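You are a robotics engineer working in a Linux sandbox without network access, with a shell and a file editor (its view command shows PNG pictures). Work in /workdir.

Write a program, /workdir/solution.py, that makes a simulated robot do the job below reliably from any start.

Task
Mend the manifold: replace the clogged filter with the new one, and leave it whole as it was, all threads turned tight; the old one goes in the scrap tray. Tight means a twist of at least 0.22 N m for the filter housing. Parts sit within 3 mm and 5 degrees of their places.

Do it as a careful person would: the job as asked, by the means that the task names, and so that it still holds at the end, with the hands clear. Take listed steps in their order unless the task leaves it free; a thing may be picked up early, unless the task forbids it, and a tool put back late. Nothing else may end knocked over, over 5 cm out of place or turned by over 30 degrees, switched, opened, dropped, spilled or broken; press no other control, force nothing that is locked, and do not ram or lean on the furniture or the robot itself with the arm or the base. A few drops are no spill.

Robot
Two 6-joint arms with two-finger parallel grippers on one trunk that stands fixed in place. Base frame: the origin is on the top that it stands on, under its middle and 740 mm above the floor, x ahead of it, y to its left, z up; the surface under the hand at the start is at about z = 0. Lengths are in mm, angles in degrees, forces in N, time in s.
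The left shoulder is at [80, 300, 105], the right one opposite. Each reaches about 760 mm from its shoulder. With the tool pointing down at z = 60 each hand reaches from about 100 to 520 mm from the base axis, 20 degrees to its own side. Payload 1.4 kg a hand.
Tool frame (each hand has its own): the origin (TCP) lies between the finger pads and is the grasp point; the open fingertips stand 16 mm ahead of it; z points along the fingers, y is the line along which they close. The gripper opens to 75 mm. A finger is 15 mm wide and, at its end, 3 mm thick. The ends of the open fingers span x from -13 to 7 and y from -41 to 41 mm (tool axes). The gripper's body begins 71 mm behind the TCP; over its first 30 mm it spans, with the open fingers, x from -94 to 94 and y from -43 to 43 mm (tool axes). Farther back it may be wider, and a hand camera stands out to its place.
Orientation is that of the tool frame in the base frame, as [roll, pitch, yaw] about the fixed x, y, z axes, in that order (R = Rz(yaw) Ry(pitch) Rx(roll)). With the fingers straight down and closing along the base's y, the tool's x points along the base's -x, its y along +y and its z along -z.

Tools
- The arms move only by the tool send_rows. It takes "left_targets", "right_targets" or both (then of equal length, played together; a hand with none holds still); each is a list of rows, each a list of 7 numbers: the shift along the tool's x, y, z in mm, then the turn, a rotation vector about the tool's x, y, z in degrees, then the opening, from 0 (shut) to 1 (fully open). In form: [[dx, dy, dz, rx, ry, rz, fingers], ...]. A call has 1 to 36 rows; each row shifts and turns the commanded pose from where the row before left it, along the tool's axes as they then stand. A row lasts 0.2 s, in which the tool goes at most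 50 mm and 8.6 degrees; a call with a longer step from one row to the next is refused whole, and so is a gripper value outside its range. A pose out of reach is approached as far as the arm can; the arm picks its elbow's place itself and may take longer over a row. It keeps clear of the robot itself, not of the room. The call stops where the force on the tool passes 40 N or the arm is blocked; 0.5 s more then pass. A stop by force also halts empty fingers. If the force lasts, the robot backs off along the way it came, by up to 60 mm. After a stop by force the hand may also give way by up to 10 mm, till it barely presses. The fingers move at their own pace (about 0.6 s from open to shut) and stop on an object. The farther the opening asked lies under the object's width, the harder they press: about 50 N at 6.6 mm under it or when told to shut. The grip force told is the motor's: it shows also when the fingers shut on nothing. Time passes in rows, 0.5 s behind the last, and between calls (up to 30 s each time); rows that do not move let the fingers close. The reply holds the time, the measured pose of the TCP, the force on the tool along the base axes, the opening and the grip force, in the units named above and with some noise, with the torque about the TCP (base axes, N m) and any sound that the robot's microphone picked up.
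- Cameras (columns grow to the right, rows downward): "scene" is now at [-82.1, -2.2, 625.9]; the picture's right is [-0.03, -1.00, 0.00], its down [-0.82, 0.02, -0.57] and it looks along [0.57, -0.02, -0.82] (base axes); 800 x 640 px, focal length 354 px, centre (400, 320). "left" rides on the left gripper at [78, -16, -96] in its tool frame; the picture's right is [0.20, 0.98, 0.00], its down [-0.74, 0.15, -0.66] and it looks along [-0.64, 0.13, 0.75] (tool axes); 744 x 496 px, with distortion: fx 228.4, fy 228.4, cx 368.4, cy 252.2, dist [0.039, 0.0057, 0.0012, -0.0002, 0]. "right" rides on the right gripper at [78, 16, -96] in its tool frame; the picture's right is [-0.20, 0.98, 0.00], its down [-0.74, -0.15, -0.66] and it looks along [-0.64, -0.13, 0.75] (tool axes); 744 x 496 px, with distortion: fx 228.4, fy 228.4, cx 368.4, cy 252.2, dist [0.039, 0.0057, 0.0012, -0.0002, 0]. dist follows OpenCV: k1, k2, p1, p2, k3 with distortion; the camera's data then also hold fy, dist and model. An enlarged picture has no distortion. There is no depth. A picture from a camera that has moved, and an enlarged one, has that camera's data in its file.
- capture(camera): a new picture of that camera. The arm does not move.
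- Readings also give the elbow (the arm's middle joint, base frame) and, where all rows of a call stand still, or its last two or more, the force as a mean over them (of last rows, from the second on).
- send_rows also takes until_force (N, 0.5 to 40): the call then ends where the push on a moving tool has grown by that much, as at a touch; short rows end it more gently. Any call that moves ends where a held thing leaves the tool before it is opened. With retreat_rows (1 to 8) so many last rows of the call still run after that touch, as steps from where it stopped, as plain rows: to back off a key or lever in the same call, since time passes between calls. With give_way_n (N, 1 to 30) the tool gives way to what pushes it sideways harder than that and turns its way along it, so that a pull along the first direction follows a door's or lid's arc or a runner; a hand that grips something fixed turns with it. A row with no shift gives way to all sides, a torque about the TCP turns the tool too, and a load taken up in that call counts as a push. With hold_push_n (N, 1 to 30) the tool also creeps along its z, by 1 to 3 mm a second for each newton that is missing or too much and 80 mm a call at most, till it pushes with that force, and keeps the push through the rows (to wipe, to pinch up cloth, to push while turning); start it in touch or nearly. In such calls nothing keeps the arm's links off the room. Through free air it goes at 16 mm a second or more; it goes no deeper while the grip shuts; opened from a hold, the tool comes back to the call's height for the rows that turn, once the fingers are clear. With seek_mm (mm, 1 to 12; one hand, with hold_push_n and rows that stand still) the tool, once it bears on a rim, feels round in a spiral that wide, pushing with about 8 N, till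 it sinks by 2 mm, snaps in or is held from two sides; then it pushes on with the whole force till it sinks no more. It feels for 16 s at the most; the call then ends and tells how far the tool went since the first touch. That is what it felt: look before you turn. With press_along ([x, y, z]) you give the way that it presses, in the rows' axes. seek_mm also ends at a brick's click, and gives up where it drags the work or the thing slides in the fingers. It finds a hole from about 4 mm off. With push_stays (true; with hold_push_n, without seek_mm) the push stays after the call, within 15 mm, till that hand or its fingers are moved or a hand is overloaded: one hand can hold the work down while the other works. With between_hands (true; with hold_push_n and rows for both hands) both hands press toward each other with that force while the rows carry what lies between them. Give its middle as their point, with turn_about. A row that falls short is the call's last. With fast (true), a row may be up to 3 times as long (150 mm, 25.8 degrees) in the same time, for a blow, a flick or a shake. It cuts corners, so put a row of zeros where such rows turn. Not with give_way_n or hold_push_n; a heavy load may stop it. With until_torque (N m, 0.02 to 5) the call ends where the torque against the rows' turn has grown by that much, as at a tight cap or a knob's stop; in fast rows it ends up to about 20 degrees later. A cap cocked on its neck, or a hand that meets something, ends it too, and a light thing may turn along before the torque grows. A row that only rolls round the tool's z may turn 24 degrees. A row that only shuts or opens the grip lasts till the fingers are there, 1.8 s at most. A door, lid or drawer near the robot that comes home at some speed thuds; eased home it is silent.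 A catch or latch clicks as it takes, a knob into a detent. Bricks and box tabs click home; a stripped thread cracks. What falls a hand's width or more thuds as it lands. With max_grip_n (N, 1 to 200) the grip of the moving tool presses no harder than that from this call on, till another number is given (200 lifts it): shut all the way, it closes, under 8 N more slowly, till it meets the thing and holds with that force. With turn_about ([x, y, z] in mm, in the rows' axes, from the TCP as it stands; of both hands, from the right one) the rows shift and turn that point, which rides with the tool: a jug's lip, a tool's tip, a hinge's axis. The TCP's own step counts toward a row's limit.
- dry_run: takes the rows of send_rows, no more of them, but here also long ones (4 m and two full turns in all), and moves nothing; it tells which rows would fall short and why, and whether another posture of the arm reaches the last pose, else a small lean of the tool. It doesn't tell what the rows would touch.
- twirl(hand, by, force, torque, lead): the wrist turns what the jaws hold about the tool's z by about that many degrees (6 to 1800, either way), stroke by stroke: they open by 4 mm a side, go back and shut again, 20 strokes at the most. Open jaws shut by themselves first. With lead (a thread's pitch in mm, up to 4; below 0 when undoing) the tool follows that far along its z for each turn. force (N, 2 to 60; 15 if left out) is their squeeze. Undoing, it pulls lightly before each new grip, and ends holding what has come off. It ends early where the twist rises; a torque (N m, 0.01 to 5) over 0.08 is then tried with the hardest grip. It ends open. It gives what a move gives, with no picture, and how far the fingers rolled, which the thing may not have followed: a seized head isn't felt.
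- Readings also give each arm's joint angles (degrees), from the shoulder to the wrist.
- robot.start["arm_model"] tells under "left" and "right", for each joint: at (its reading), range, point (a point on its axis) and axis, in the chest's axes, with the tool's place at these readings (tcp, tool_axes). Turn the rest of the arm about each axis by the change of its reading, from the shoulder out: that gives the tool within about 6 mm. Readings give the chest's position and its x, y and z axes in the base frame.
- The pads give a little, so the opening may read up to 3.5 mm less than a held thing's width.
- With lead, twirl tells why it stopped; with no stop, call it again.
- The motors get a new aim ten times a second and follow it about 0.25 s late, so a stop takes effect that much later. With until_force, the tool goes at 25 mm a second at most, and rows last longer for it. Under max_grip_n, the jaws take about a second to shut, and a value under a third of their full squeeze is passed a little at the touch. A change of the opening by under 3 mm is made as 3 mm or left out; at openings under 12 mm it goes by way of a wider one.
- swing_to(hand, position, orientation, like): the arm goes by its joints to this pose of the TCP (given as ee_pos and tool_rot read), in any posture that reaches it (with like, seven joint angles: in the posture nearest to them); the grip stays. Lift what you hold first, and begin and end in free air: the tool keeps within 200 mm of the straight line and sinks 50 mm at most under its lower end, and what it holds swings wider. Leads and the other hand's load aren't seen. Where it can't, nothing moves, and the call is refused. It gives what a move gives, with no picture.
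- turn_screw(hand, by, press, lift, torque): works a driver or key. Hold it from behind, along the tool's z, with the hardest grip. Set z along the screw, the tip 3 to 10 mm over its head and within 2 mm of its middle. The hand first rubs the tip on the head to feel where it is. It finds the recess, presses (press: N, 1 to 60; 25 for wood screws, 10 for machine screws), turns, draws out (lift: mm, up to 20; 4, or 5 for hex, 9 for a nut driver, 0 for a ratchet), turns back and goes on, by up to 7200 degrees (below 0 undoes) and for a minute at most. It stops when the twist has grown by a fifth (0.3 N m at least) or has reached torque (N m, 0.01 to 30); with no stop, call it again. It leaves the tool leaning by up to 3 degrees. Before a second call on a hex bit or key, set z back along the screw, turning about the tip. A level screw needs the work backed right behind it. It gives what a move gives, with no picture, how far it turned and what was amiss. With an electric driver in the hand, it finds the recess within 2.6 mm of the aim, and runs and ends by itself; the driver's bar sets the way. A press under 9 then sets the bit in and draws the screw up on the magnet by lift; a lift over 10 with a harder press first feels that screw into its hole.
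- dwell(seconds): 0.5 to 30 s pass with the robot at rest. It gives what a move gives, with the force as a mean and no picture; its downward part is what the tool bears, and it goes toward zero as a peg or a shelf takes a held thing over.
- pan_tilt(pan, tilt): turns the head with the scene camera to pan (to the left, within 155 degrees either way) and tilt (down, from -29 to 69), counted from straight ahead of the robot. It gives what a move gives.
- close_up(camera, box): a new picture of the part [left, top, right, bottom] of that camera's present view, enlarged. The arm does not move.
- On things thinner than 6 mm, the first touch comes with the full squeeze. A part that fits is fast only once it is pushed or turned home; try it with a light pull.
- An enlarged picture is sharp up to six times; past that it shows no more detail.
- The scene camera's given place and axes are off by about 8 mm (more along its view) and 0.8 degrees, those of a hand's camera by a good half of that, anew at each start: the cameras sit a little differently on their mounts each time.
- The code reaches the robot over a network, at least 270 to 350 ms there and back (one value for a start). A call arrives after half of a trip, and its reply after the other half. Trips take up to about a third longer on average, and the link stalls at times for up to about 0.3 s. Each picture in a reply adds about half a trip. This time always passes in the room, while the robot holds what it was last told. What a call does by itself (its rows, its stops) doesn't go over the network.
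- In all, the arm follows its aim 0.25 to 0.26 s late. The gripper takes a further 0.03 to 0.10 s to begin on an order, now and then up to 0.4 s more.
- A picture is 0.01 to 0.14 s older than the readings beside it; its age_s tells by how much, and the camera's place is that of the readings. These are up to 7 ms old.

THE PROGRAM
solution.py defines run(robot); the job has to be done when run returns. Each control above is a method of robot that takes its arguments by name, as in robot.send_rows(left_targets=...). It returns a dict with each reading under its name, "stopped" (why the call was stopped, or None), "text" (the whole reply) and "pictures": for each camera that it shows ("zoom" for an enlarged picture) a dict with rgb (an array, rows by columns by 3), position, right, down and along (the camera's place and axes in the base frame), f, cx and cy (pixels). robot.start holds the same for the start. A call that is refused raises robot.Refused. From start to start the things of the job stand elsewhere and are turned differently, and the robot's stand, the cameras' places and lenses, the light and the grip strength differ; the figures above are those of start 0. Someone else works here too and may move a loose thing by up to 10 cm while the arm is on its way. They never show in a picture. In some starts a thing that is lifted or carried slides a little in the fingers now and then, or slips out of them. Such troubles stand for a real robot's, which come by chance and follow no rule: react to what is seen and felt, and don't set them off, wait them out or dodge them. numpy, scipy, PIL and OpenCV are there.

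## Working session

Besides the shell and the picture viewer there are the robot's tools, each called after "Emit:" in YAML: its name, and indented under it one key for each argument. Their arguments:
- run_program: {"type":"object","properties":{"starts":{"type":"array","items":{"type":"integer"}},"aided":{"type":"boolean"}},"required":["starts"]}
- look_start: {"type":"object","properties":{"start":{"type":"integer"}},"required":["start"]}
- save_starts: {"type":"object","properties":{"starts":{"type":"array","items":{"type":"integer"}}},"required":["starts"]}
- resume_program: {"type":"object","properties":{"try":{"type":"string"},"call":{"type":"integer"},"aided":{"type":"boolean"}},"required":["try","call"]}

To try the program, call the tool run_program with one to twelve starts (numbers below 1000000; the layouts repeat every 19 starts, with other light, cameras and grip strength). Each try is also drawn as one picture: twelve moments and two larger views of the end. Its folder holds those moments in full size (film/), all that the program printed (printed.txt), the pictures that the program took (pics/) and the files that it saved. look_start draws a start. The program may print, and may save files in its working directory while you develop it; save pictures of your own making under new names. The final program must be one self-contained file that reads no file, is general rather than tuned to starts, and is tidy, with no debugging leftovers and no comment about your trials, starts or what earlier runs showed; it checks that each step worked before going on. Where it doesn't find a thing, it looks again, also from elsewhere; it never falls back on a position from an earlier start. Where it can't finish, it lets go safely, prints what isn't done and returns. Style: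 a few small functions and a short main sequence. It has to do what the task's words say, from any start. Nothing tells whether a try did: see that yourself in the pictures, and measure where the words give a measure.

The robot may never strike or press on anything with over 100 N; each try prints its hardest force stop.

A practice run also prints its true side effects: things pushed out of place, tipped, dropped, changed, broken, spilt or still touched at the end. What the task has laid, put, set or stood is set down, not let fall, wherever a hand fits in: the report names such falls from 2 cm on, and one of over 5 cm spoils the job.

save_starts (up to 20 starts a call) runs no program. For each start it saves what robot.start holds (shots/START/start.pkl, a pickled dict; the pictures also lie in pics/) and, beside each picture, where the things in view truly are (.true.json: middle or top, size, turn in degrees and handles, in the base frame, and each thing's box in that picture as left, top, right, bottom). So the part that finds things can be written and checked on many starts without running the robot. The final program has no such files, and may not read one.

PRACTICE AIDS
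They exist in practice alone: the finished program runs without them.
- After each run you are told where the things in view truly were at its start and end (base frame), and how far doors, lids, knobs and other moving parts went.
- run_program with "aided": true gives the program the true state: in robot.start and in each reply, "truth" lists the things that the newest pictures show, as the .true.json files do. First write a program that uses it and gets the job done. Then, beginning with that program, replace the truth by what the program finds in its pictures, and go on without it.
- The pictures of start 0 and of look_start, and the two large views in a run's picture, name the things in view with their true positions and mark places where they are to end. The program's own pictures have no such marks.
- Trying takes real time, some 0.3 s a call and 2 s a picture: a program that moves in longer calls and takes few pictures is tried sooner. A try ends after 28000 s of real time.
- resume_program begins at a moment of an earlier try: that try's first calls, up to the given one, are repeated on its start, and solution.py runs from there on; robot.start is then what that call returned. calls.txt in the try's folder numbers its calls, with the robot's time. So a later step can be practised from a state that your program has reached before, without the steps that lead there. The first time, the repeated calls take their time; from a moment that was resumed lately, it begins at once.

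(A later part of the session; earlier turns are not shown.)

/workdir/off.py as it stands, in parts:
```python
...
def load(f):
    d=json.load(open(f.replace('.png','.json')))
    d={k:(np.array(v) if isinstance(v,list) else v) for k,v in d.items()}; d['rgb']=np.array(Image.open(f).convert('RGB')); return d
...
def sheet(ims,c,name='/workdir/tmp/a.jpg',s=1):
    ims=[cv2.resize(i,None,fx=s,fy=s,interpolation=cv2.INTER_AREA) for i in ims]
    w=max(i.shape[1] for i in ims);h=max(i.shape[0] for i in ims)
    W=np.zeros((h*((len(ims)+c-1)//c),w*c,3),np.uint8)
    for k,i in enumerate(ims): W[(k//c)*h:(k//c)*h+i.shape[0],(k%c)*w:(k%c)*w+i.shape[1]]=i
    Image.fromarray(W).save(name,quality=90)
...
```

```bash
cd /workdir && cat t1.py dev0.py kin.py mont.py show_truth.py; ls data data/* | head -150
```

```text
from off import *
def fingers(p,w=75):
    xa,xb,t0,xc,xd,t1=p
    out=[]
    for s in (-1,1):
        a=s*w/2
        out.append(boxed(DARK,(xa,xb,a,a+s*t0,16),(xc,xd,a,a+s*t1,-4)))
        out.append(boxed(None,(xc-1,xd+1,a-s*.5,a+s*(t1+.5),-2),(-25,20,a,a+s*30,-60)))
    return out
items=[]
p0=[-9,4,2.5,-14,6,7]
for s in (0,5,7,8,14,17):
    for x in pickle.load(open(f'data/s{s}.pkl','rb')):
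        if x['tag']=='fingers':
            v=View(x['pic']); G=toolpose(x['p'],x['R']); T,q=fit(v,fingers(p0,x['w']),G,doubt=10,lean=.1)
            items.append([v,T,[],dict(w=x['w']),G])
p=tune(fingers,p0,[2,.01,1,2,2,2],items,lean=.1)
ims=[];D=[]
for it in items:
    T,q=fit(it[0],fingers(p,**it[3]),it[4],doubt=10,lean=.1); D.append((inv(it[4])@T)[:3,3]); print(D[-1],round(q,2))
    ims.append(draw(it[0],placed(fingers(p,**it[3]),T))[170:])
print(np.mean(D,0),np.std(D,0))
sheet(ims[:6],2)
D=[]
for s in range(19):
    S=pickle.load(open(f'shots/{s}/start.pkl','rb'))
    for h in ('left','right'):
        G=toolpose(S[h+'_ee_pos'],Rotation.from_euler('xyz',S[h+'_tool_rot'],degrees=True).as_matrix())
        T,q=fit(View(S['pictures'][h]),fingers(p,S[h+'_gripper_width']),G,doubt=10,lean=.1); D.append([*(inv(G)@T)[:3,3],q])
D=np.array(D);print(D.mean(0),D.std(0),D.min(0),D.max(0)); print(D[[0,1,10,11,14,15,16,17,28,29,34,35]])
import numpy as np, pickle
from scipy.spatial.transform import Rotation as Rot
np.set_printoptions(precision=1,suppress=True,linewidth=200)
def tool(az,tilt,roll=0):
    return (Rot.from_euler('z',az,degrees=True)*Rot.from_euler('y',180-tilt,degrees=True)*Rot.from_euler('z',roll,degrees=True)).as_matrix()
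def rv(R): return Rot.from_matrix(R).as_rotvec(degrees=True)
def rm(v): return Rot.from_rotvec(np.array(v,float),degrees=True).as_matrix()
class Hand:
    def __init__(s,robot,name):
        s.robot,s.name=robot,name
        s.base=np.array([60.,300 if name=='left' else -300,0])
        r=robot.start if name+'_ee_pos' in robot.start else robot.dwell(seconds=0.5)
        s.read(r); s.cp,s.cR=s.p.copy(),s.R.copy(); s.g=s.w/75 if s.ff<1 else 0
    def read(s,r):
        n=s.name; s.last=r
        s.p=np.array(r[n+'_ee_pos']); s.R=Rot.from_euler('xyz',r[n+'_tool_rot'],degrees=True).as_matrix()
        s.F=np.array(r[n+'_force']); s.M=np.array(r[n+'_moment']); s.w=r[n+'_gripper_width']; s.ff=r[n+'_finger_force']; s.q=np.array(r[n+'_joint angles'])
    def show(s,tag=''):
        known=('left_','right_','time','chest','head','right joints','left joints')
        extra=[l for l in s.last['text'].split('\n') if not l.startswith(known)]
        print(f"{tag} t={s.last['time']} p={s.p} dp={s.p-s.cp} dR={rv(s.R@s.cR.T)} F={s.F} M={[float(m) for m in s.M]} w={s.w} ff={s.ff} stop={s.last['stopped']} {extra}")
    def az(s,p): d=np.array(p)-s.base; return np.degrees(np.arctan2(d[1],d[0]))
    def go(s,p=None,R=None,g=None,step=30,turn=8,hold=0,tag='',**kw):
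        p=s.cp if p is None else np.array(p,float); R=s.cR if R is None else R
        if g is not None: s.g=g
        w=rv(s.cR.T@R); n=max(1,int(np.ceil(max(np.linalg.norm(p-s.cp)/step,np.linalg.norm(w)/turn))))
        rows=[[*((s.cR@rm(w*i/n)).T@(p-s.cp)/n),*(w/n),s.g] for i in range(n)]+[[0]*6+[s.g]]*hold
        rows=[[float(v) for v in r] for r in rows]
        for i in range(0,len(rows),36):
            s.read(s.robot.send_rows(**{s.name+'_targets':rows[i:i+36]},**kw))
        s.cp,s.cR=p,R
        if tag: s.show(tag)
def truth(r): return {x['name']:x for x in r['truth']}
def tshow(r,skip=("scrap","sprayer","new","filter housing")):
    for x in r['truth']:
        if not x['name'].startswith(skip): print('     T',x['name'],x.get('centre'),x['size'],'yaw',x['yaw'],'tilt',x.get('tilt'),x.get('foot_top_z'))
def px(p,X):
    d=np.array(X)-p['position']; z=d@p['along']
    return p['cx']+p['f']*(d@p['right'])/z, p['cy']+p['f']*(d@p['down'])/z
def zoom(robot,X,h=66):
    if not SC: SC.append(robot.start['pictures'].get('scene') or robot.capture(camera='scene')['pictures']['scene'])
    u,v=px(SC[0],X)
    return robot.close_up(camera='scene',box=[int(u-h),int(v-h*.8),int(u+h),int(v+h*.8)])
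SC=[]
import numpy as np, pickle
from scipy.spatial.transform import Rotation as Rot
from scipy.optimize import least_squares
S=pickle.load(open('/workdir/shots/0/start.pkl','rb'))
M=S['arm_model']; CH=np.array(S['chest position'])
J=[0,1,3,4,5,6]
def fk(hand,q,pts=False):
    m=M[hand]; R=np.eye(3); t=np.zeros(3); P=[]
    for i,j in enumerate(J):
        a=np.array(m['axis'][j]); a/=np.linalg.norm(a); p=np.array(m['point'][j])
        P.append(R@p+t+CH)
        r=Rot.from_rotvec(a*np.radians(q[i]-m['at'][j])).as_matrix()
        t=t+R@(p-r@p); R=R@r
    out=(R@np.array(m['tcp'])+t+CH, R@np.array(m['tool_axes']).T)
    return out+(P,) if pts else out
def ik(hand,p,R,q0=None):
    m=M[hand]; lo,hi=np.array(m['range'])[J].T
    q0=np.array(m['at'])[J] if q0 is None else q0
    def f(q):
        a,b=fk(hand,q); return np.r_[a-p,200*Rot.from_matrix(b@R.T).as_rotvec()]
    r=least_squares(f,q0)
    return r.x, np.linalg.norm(r.fun), np.minimum(r.x-lo,hi-r.x).min()
def tool(az,tilt,roll=0):
    return (Rot.from_euler('z',az,degrees=True)*Rot.from_euler('y',180-tilt,degrees=True)*Rot.from_euler('z',roll,degrees=True)).as_matrix()
if __name__=='__main__':
    print(np.array(M['right']['tool_axes']), Rot.from_euler('xyz',S['right_tool_rot'],degrees=True).as_matrix().round(4))
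    print(tool(0,30).round(2))
    for tilt in (-45,-30,0,10,20,30,40,50):
        print('tilt',tilt)
        for z in (20,70,100,120,145,200,240,270):
            row=[]
            for r in (130,170,210,250,290,330,390,440,480,540):
                q,e,mg=ik('right',np.array([60+r,-300,z]),tool(0,tilt))
                row.append('%5.0f'%mg if e<1 else '    x')
            print('  z',z,'\t',''.join(row))
import sys
from PIL import Image
# usage: mont.py cols scale files...
c=int(sys.argv[1]); s=float(sys.argv[2]); ims=[Image.open(f).convert('RGB') for f in sys.argv[3:]]
w=int(max(i.width for i in ims)*s); h=int(max(i.height for i in ims)*s)
W=Image.new('RGB',(w*c,h*((len(ims)+c-1)//c)))
for k,i in enumerate(ims): W.paste(i.resize((int(i.width*s),int(i.height*s)),Image.LANCZOS),((k%c)*w,(k//c)*h))
W.save('/workdir/tmp/a.jpg',quality=92)
import json
for s in range(19):
    t=json.load(open(f'shots/{s}/pics/000_scene.true.json'))['things']
    print(s)
    for x in t:
        if x['name']=='scrap tray inside': continue
        print('   ',x['name'],x['centre'],x['size'],x['yaw'],x['foot_top_z'])
data/s0.pkl
data/s14.pkl
data/s17.pkl
data/s5.pkl
data/s7.pkl
data/s8.pkl

data:
006
007
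008
009
010
011
s0.pkl
s14.pkl
s17.pkl
s5.pkl
s7.pkl
s8.pkl

data/006:
141_right.json
141_right.png
143_right.json
143_right.png
145_scene.json
145_scene.png
146_zoom.json
146_zoom.png
147_right.json
147_right.png
153_zoom.json
153_zoom.png
155_zoom.json
155_zoom.png
157_right.json
157_right.png
158_zoom.json
158_zoom.png

data/007:
161_zoom.json
161_zoom.png
163_scene.json
163_scene.png
164_zoom.json
164_zoom.png
165_zoom.json
165_zoom.png
167_zoom.json
167_zoom.png
169_right.json
169_right.png
170_zoom.json
170_zoom.png

data/008:
166_zoom.json
166_zoom.png
167_left.json
167_left.png
168_zoom.json
168_zoom.png
170_scene.json
170_scene.png
171_zoom.json
171_zoom.png
173_right.json
173_right.png
174_zoom.json
174_zoom.png

data/009:
166_zoom.json
166_zoom.png
167_left.json
167_left.png
168_zoom.json
168_zoom.png
170_scene.json
170_scene.png
171_zoom.json
171_zoom.png
173_right.json
173_right.png
174_zoom.json
174_zoom.png

data/010:
176_zoom.json
176_zoom.png
179_zoom.json
179_zoom.png
182_zoom.json
182_zoom.png
187_left.json
187_left.png
188_zoom.json
188_zoom.png
192_zoom.json
192_zoom.png
194_left.json
194_left.png
195_zoom.json
195_zoom.png
197_scene.json
197_scene.png
198_zoom.json
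198_zoom.png
199_left.json
199_left.png
202_zoom.json
202_zoom.png
205_left.json
205_left.png
207_right.json
207_right.png
208_zoom.json
208_zoom.png
210_zoom.json
210_zoom.png
213_zoom.json
213_zoom.png
216_right.json
216_right.png
218_right.json
218_right.png
220_zoom.json
220_zoom.png
221_zoom.json
221_zoom.png
222_zoom.json
222_zoom.png
225_zoom.json
225_zoom.png
227_zoom.json
227_zoom.png
230_zoom.json
230_zoom.png

data/011:
237_zoom.json
237_zoom.png
240_right.json
240_right.png
242_right.json
242_right.png
245_zoom.json
245_zoom.png
```

```bash
cd /workdir && cat e4.py; python3 show_truth.py | head -130; python3 mont.py 3 0.75 shots/{0,5,8,12,14,17}/pics/000_scene.png
```

```text
LOG=[]
def shot(h,tag,box=None):
    r=h.robot.close_up(camera=h.name,box=box) if box else h.robot.capture(camera=h.name)
    p=r['pictures']['zoom' if box else h.name]
    LOG.append(dict(tag=tag,hand=h.name,pic=p,p=h.p,R=h.R,q=h.q,w=h.w,truth=r['truth']))
def dither(h,a=5):
    rows=[];prev=np.zeros(3);n=12
    for i in range(1,n+1):
        k=a*(1-i/n); d=k*(-1)**i*np.array([np.cos(i*.8),np.sin(i*.8),np.cos(i*1.3)])
        rows.append([*map(float,d-prev),0,0,0,h.g]); prev=d
    h.read(h.robot.send_rows(**{h.name+'_targets':rows})); h.show('dither')
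def run(robot):
    T=truth(robot.start); m=np.array(T['sprayer manifold']['centre'])*[1,1,0]
    LOG.append(dict(tag='scene',pic=robot.start['pictures']['scene'],truth=robot.start['truth']))
    r=zoom(robot,m+[0,0,70],66); LOG.append(dict(tag='scenezoom',pic=r['pictures']['zoom'],truth=r['truth']))
    for name in ('left','right'):
        h=Hand(robot,name); az=h.az(m); home=h.base+[250,0,210]
        h.go(home,tool(0,20)); shot(h,'fingers',[270,150,470,283])
        h.go(m+[0,0,205],tool(az,30),tag='pre'); shot(h,'m_hi')
        if name=='left':
            h.go(m+[0,0,135],step=15,tag='at'); shot(h,'m_at'); shot(h,'m_at_z',[170,0,570,300])
            dither(h); shot(h,'m_at2')
            h.go(m+[0,0,175]); h.go(R=tool(az-50,25)); h.go(m+[0,0,150],tag='m50');shot(h,'m_-50')
            h.go(m+[0,0,175]); h.go(R=tool(az+50,25)); h.go(m+[0,0,150],tag='p50');shot(h,'m_50')
            h.go(m+[0,0,205],tool(az,30),tag='pre'); dither(h); shot(h,'m_hi2')
        else:
            P=np.array(T['new filter']['centre'])*[1,1,0]
            h.go(P+[0,0,205],tool(h.az(P),30)); h.go(P+[0,0,130],tag='f'); shot(h,'f_hi'); 
            for i in range(3):
                h.go(h.cp+P+[0,0,105]-h.p); print('   iter',h.p-P-[0,0,105])
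            shot(h,'f_z',[250,60,490,280])
        h.go(h.cp*[1,1,0]+[0,0,210]); h.go(home,tool(0,20))
    pickle.dump(LOG,open('log.pkl','wb'))
0
    sprayer manifold [260.0, -93.0, 61.0] [160.0, 120.0, 121.0] -114.0 [0.0, 121.0]
    new filter [286.0, -231.0, 44.0] [27.0, 27.0, 70.0] -134.0 [9.0, 79.0]
    filter housing [260.0, -93.0, 104.0] [50.0, 48.0, 104.0] -114.0 [52.0, 156.0]
    sprayer leaflet [503.0, -183.0, 133.0] [420.0, 193.0, 265.0] -88.0 [0.0, 265.0]
    sprayer parts board [262.0, -326.0, 12.0] [190.0, 200.0, 23.0] -80.0 [0.0, 23.0]
    scrap tray [282.0, 189.0, 15.0] [150.0, 120.0, 30.0] -62.0 [0.0, 30.0]
1
    sprayer manifold [285.0, 37.0, 61.0] [160.0, 120.0, 121.0] -78.0 [0.0, 121.0]
    new filter [287.0, -186.0, 44.0] [27.0, 27.0, 70.0] 151.0 [9.0, 79.0]
    filter housing [285.0, 37.0, 104.0] [50.0, 48.0, 104.0] -78.0 [52.0, 156.0]
    sprayer parts board [273.0, -275.0, 12.0] [190.0, 200.0, 23.0] -79.0 [0.0, 23.0]
    scrap tray [259.0, 319.0, 15.0] [150.0, 120.0, 30.0] -61.0 [0.0, 30.0]
    sprayer leaflet [526.0, -34.0, 133.0] [420.0, 193.0, 265.0] -89.0 [0.0, 265.0]
2
    sprayer manifold [337.0, 93.0, 61.0] [160.0, 120.0, 121.0] -149.0 [0.0, 121.0]
    new filter [290.0, -265.0, 44.0] [27.0, 27.0, 70.0] -154.0 [9.0, 79.0]
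    filter housing [337.0, 93.0, 104.0] [50.0, 48.0, 104.0] -149.0 [52.0, 156.0]
    scrap tray [310.0, 329.0, 15.0] [150.0, 120.0, 30.0] -66.0 [0.0, 30.0]
    sprayer parts board [272.0, -213.0, 12.0] [190.0, 200.0, 23.0] -105.0 [0.0, 23.0]
    sprayer leaflet [573.0, 110.0, 133.0] [420.0, 193.0, 265.0] -96.0 [0.0, 265.0]
3
    sprayer manifold [326.0, -27.0, 61.0] [160.0, 120.0, 121.0] -81.0 [0.0, 121.0]
    new filter [336.0, -238.0, 44.0] [27.0, 27.0, 70.0] 118.0 [9.0, 79.0]
    filter housing [326.0, -27.0, 104.0] [50.0, 48.0, 104.0] -81.0 [52.0, 156.0]
    sprayer parts board [318.0, -305.0, 12.0] [190.0, 200.0, 23.0] -103.0 [0.0, 23.0]
    scrap tray [274.0, 265.0, 15.0] [150.0, 120.0, 30.0] -79.0 [0.0, 30.0]
    sprayer leaflet [581.0, -23.0, 133.0] [420.0, 193.0, 265.0] -83.0 [0.0, 265.0]
4
    sprayer manifold [270.0, 34.0, 61.0] [160.0, 120.0, 121.0] -94.0 [0.0, 121.0]
    new filter [234.0, -292.0, 44.0] [27.0, 27.0, 70.0] 39.0 [9.0, 79.0]
    filter housing [270.0, 34.0, 104.0] [50.0, 48.0, 104.0] -94.0 [52.0, 156.0]
    sprayer parts board [267.0, -320.0, 12.0] [190.0, 200.0, 23.0] -74.0 [0.0, 23.0]
    scrap tray [254.0, 243.0, 15.0] [150.0, 120.0, 30.0] -102.0 [0.0, 30.0]
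    sprayer leaflet [477.0, 36.0, 133.0] [420.0, 193.0, 265.0] -91.0 [0.0, 265.0]
5
    sprayer manifold [154.0, -64.0, 61.0] [160.0, 120.0, 121.0] -65.0 [0.0, 121.0]
    new filter [293.0, -298.0, 44.0] [27.0, 27.0, 70.0] 149.0 [9.0, 79.0]
    filter housing [154.0, -64.0, 104.0] [50.0, 48.0, 104.0] -65.0 [52.0, 156.0]
    sprayer parts board [295.0, -353.0, 12.0] [190.0, 200.0, 23.0] -97.0 [0.0, 23.0]
    scrap tray [260.0, 144.0, 15.0] [150.0, 120.0, 30.0] -82.0 [0.0, 30.0]
    sprayer leaflet [494.0, 22.0, 133.0] [420.0, 193.0, 265.0] -87.0 [0.0, 265.0]
6
    sprayer manifold [315.0, 9.0, 61.0] [160.0, 120.0, 121.0] -133.0 [0.0, 121.0]
    new filter [296.0, -256.0, 44.0] [27.0, 27.0, 70.0] 159.0 [9.0, 79.0]
    filter housing [315.0, 9.0, 104.0] [50.0, 48.0, 104.0] -133.0 [52.0, 156.0]
    scrap tray [378.0, 243.0, 15.0] [150.0, 120.0, 30.0] -95.0 [0.0, 30.0]
    sprayer parts board [308.0, -266.0, 12.0] [190.0, 200.0, 23.0] -126.0 [0.0, 23.0]
    sprayer leaflet [587.0, -104.0, 133.0] [420.0, 193.0, 265.0] -92.0 [0.0, 265.0]
7
    sprayer manifold [187.0, 30.0, 61.0] [160.0, 120.0, 121.0] -106.0 [0.0, 121.0]
    new filter [267.0, -147.0, 44.0] [27.0, 27.0, 70.0] -99.0 [9.0, 79.0]
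    filter housing [187.0, 30.0, 104.0] [50.0, 48.0, 104.0] -106.0 [52.0, 156.0]
    scrap tray [243.0, 359.0, 15.0] [150.0, 120.0, 30.0] -95.0 [0.0, 30.0]
    sprayer parts board [255.0, -215.0, 12.0] [190.0, 200.0, 23.0] -72.0 [0.0, 23.0]
    sprayer leaflet [517.0, 56.0, 133.0] [420.0, 193.0, 265.0] -96.0 [0.0, 265.0]
8
    sprayer manifold [188.0, -11.0, 61.0] [160.0, 120.0, 121.0] -114.0 [0.0, 121.0]
    new filter [425.0, -247.0, 13.0] [27.0, 27.0, 70.0] -94.0 [-3.0, 29.0]
    filter housing [188.0, -11.0, 104.0] [50.0, 48.0, 104.0] -114.0 [52.0, 156.0]
    scrap tray [374.0, 225.0, 15.0] [150.0, 120.0, 30.0] -68.0 [0.0, 30.0]
    sprayer parts board [279.0, -285.0, 12.0] [190.0, 200.0, 23.0] -93.0 [0.0, 23.0]
    sprayer leaflet [587.0, 4.0, 133.0] [420.0, 193.0, 265.0] -93.0 [0.0, 265.0]
9
    sprayer manifold [256.0, 39.0, 61.0] [160.0, 120.0, 121.0] -62.0 [0.0, 121.0]
    new filter [392.0, -229.0, 44.0] [27.0, 27.0, 70.0] 159.0 [9.0, 79.0]
    filter housing [256.0, 39.0, 104.0] [50.0, 48.0, 104.0] -62.0 [52.0, 156.0]
    scrap tray [327.0, 295.0, 15.0] [150.0, 120.0, 30.0] -83.0 [0.0, 30.0]
    sprayer parts board [316.0, -211.0, 12.0] [190.0, 200.0, 23.0] -89.0 [0.0, 23.0]
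    sprayer leaflet [558.0, 64.0, 133.0] [420.0, 193.0, 265.0] -93.0 [0.0, 265.0]
10
    sprayer manifold [315.0, 23.0, 61.0] [160.0, 120.0, 121.0] -130.0 [0.0, 121.0]
    new filter [341.0, -256.0, 44.0] [27.0, 27.0, 70.0] 39.0 [9.0, 79.0]
    filter housing [315.0, 23.0, 104.0] [50.0, 48.0, 104.0] -130.0 [52.0, 156.0]
    scrap tray [349.0, 258.0, 15.0] [150.0, 120.0, 30.0] -66.0 [0.0, 30.0]
    sprayer parts board [338.0, -318.0, 12.0] [190.0, 200.0, 23.0] -113.0 [0.0, 23.0]
    sprayer leaflet [568.0, 50.0, 133.0] [420.0, 193.0, 265.0] -88.0 [0.0, 265.0]
11
    sprayer manifold [243.0, -4.0, 61.0] [160.0, 120.0, 121.0] -100.0 [0.0, 121.0]
    new filter [312.0, -314.0, 44.0] [27.0, 27.0, 70.0] -137.0 [9.0, 79.0]
    filter housing [243.0, -4.0, 104.0] [50.0, 48.0, 104.0] -100.0 [52.0, 156.0]
    scrap tray [326.0, 204.0, 15.0] [150.0, 120.0, 30.0] -120.0 [0.0, 30.0]
    sprayer parts board [276.0, -322.0, 12.0] [190.0, 200.0, 23.0] -75.0 [0.0, 23.0]
    sprayer leaflet [556.0, -79.0, 133.0] [420.0, 193.0, 265.0] -88.0 [0.0, 265.0]
12
    sprayer manifold [244.0, -9.0, 61.0] [160.0, 120.0, 121.0] -71.0 [0.0, 121.0]
    new filter [435.0, -217.0, 35.0] [27.0, 27.0, 70.0] -96.0 [0.0, 70.0]
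    filter housing [244.0, -9.0, 104.0] [50.0, 48.0, 104.0] -71.0 [52.0, 156.0]
    scrap tray [342.0, 261.0, 15.0] [150.0, 120.0, 30.0] -97.0 [0.0, 30.0]
    sprayer parts board [287.0, -312.0, 12.0] [190.0, 200.0, 23.0] -97.0 [0.0, 23.0]
    sprayer leaflet [584.0, -74.0, 133.0] [420.0, 193.0, 265.0] -91.0 [0.0, 265.0]
13
    sprayer manifold [327.0, -41.0, 61.0] [160.0, 120.0, 121.0] -66.0 [0.0, 121.0]
    new filter [362.0, -258.0, 44.0] [27.0, 27.0, 70.0] -49.0 [9.0, 79.0]
    filter housing [327.0, -41.0, 104.0] [50.0, 48.0, 104.0] -66.0 [52.0, 156.0]
    scrap tray [340.0, 256.0, 15.0] [150.0, 120.0, 30.0] -79.0 [0.0, 30.0]
    sprayer parts board [325.0, -274.0, 12.0] [190.0, 200.0, 23.0] -101.0 [0.0, 23.0]
    sprayer leaflet [590.0, 45.0, 133.0] [420.0, 193.0, 265.0] -88.0 [0.0, 265.0]
14
    sprayer manifold [249.0, 37.0, 61.0] [160.0, 120.0, 121.0] -116.0 [0.0, 121.0]
    new filter [324.0, -245.0, 44.0] [27.0, 27.0, 70.0] -170.0 [9.0, 79.0]
    filter housing [249.0, 37.0, 104.0] [50.0, 48.0, 104.0] -116.0 [52.0, 156.0]
    scrap tray [233.0, 244.0, 15.0] [150.0, 120.0, 30.0] -89.0 [0.0, 30.0]
    sprayer parts board [249.0, -192.0, 12.0] [190.0, 200.0, 23.0] -101.0 [0.0, 23.0]
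    sprayer leaflet [501.0, -16.0, 133.0] [420.0, 193.0, 265.0] -89.0 [0.0, 265.0]
15
    sprayer manifold [194.0, -83.0, 61.0] [160.0, 120.0, 121.0] -90.0 [0.0, 121.0]
    new filter [312.0, -328.0, 44.0] [27.0, 27.0, 70.0] 16.0 [9.0, 79.0]
    filter housing [194.0, -83.0, 104.0] [50.0, 48.0, 104.0] -90.0 [52.0, 156.0]
    scrap tray [335.0, 209.0, 15.0] [150.0, 120.0, 30.0] -100.0 [0.0, 30.0]
    sprayer parts board [255.0, -315.0, 12.0] [190.0, 200.0, 23.0] -104.0 [0.0, 23.0]
    sprayer leaflet [551.0, -98.0, 133.0] [420.0, 193.0, 265.0] -91.0 [0.0, 265.0]
16
    sprayer manifold [273.0, 22.0, 61.0] [160.0, 120.0, 121.0] -73.0 [0.0, 121.0]
    new filter [372.0, -220.0, 13.0] [27.0, 27.0, 70.0] -82.0 [-5.0, 32.0]
    filter housing [273.0, 22.0, 104.0] [50.0, 48.0, 104.0] -73.0 [52.0, 156.0]
    sprayer parts board [241.0, -273.0, 12.0] [190.0, 200.0, 23.0] -84.0 [0.0, 23.0]
    scrap tray [244.0, 232.0, 15.0] [150.0, 120.0, 30.0] -110.0 [0.0, 30.0]
    sprayer leaflet [523.0, 125.0, 133.0] [420.0, 193.0, 265.0] -83.0 [0.0, 265.0]
17
    sprayer manifold [277.0, -17.0, 61.0] [160.0, 120.0, 121.0] -101.0 [0.0, 121.0]
    new filter [346.0, -197.0, 44.0] [27.0, 27.0, 70.0] 78.0 [9.0, 79.0]
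    filter housing [277.0, -17.0, 104.0] [50.0, 48.0, 104.0] -101.0 [52.0, 156.0]
    sprayer parts board [250.0, -243.0, 12.0] [190.0, 200.0, 23.0] -88.0 [0.0, 23.0]
    sprayer leaflet [505.0, 123.0, 133.0] [420.0, 193.0, 265.0] -83.0 [0.0, 265.0]
    scrap tray [221.0, 211.0, 15.0] [150.0, 120.0, 30.0] -114.0 [0.0, 30.0]
18
    sprayer manifold [211.0, 31.0, 61.0] [160.0, 120.0, 121.0] -76.0 [0.0, 121.0]
    new filter [250.0, -218.0, 44.0] [27.0, 27.0, 70.0] -72.0 [9.0, 79.0]
    filter housing [211.0, 31.0, 104.0] [50.0, 48.0, 104.0] -76.0 [52.0, 156.0]
```

View /workdir/tmp/a.jpg

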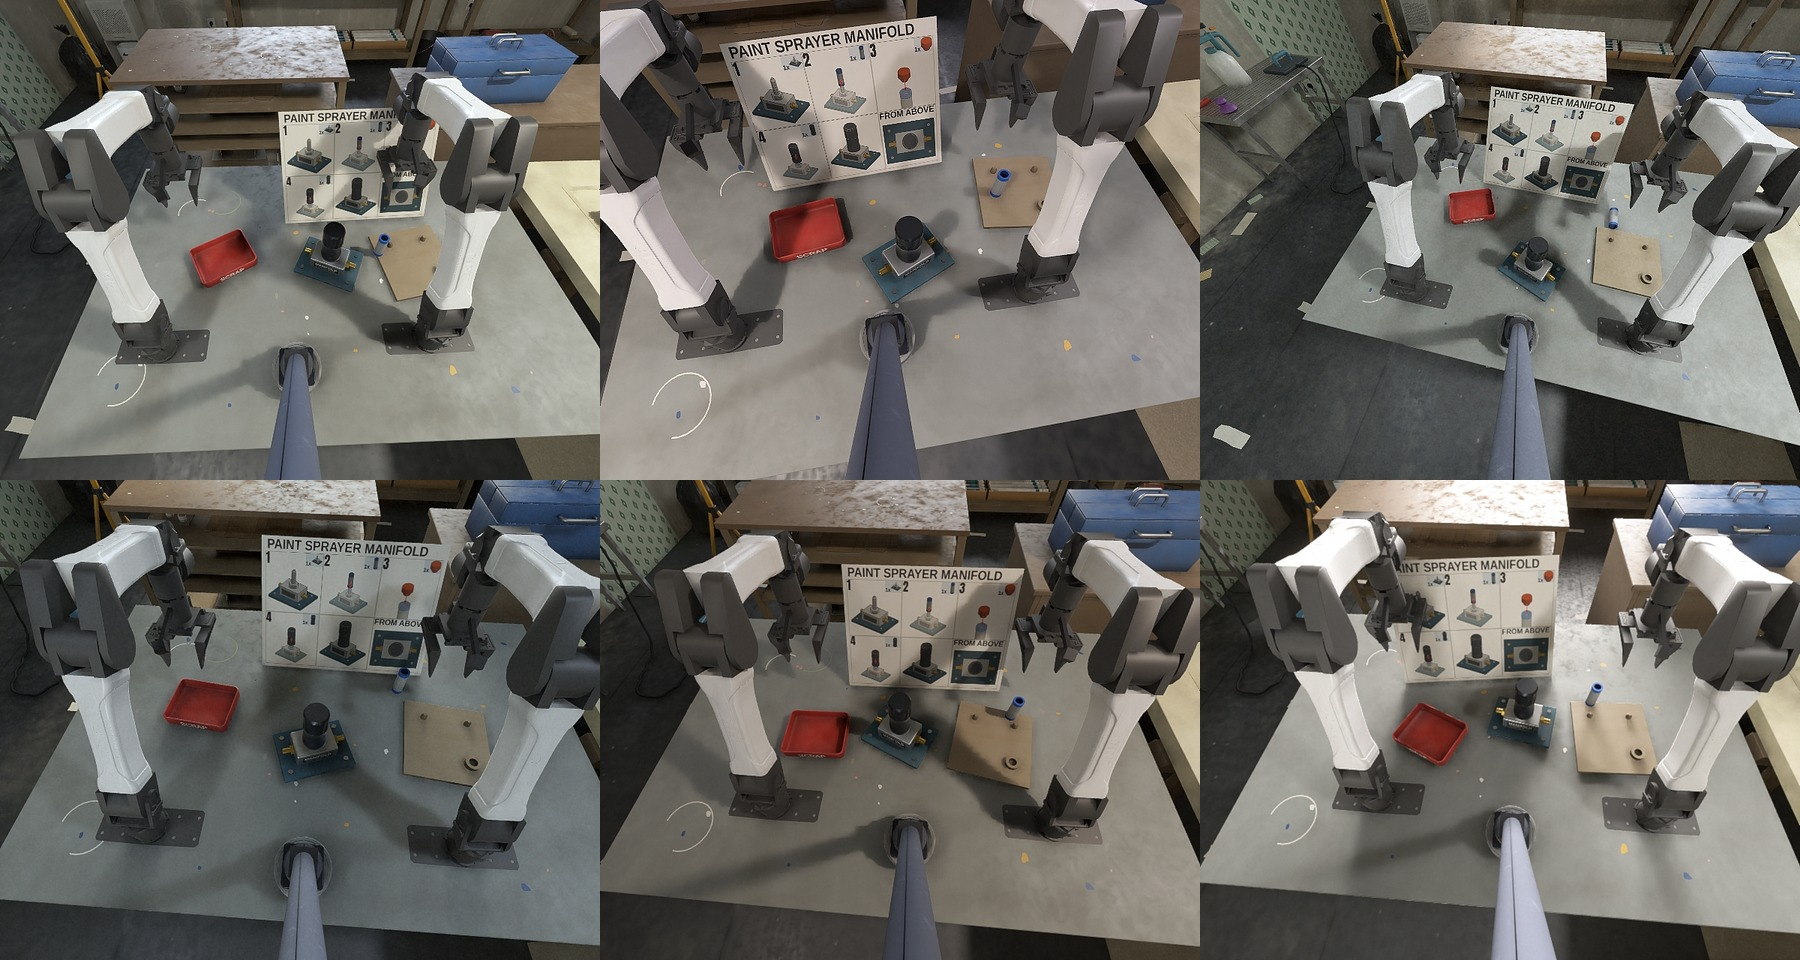

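```bash
cd /workdir && cat > t2.py <<'E'
from off import *
ims=[]
for s in (0,7):
    for x in pickle.load(open(f'data/s{s}.pkl','rb')):
        if x['tag'] in ('scenezoom','m_hi','m_at','m_-50','f_hi') and not (x['tag']=='m_hi' and x['hand']=='right'): ims.append(x['pic']['rgb'][:496,:744] if x['tag']!='scenezoom' else x['pic']['rgb'][100:596,:744])
sheet(ims[:9],3,s=.85)
E
python3 t2.py
```

```text
(no output)
```

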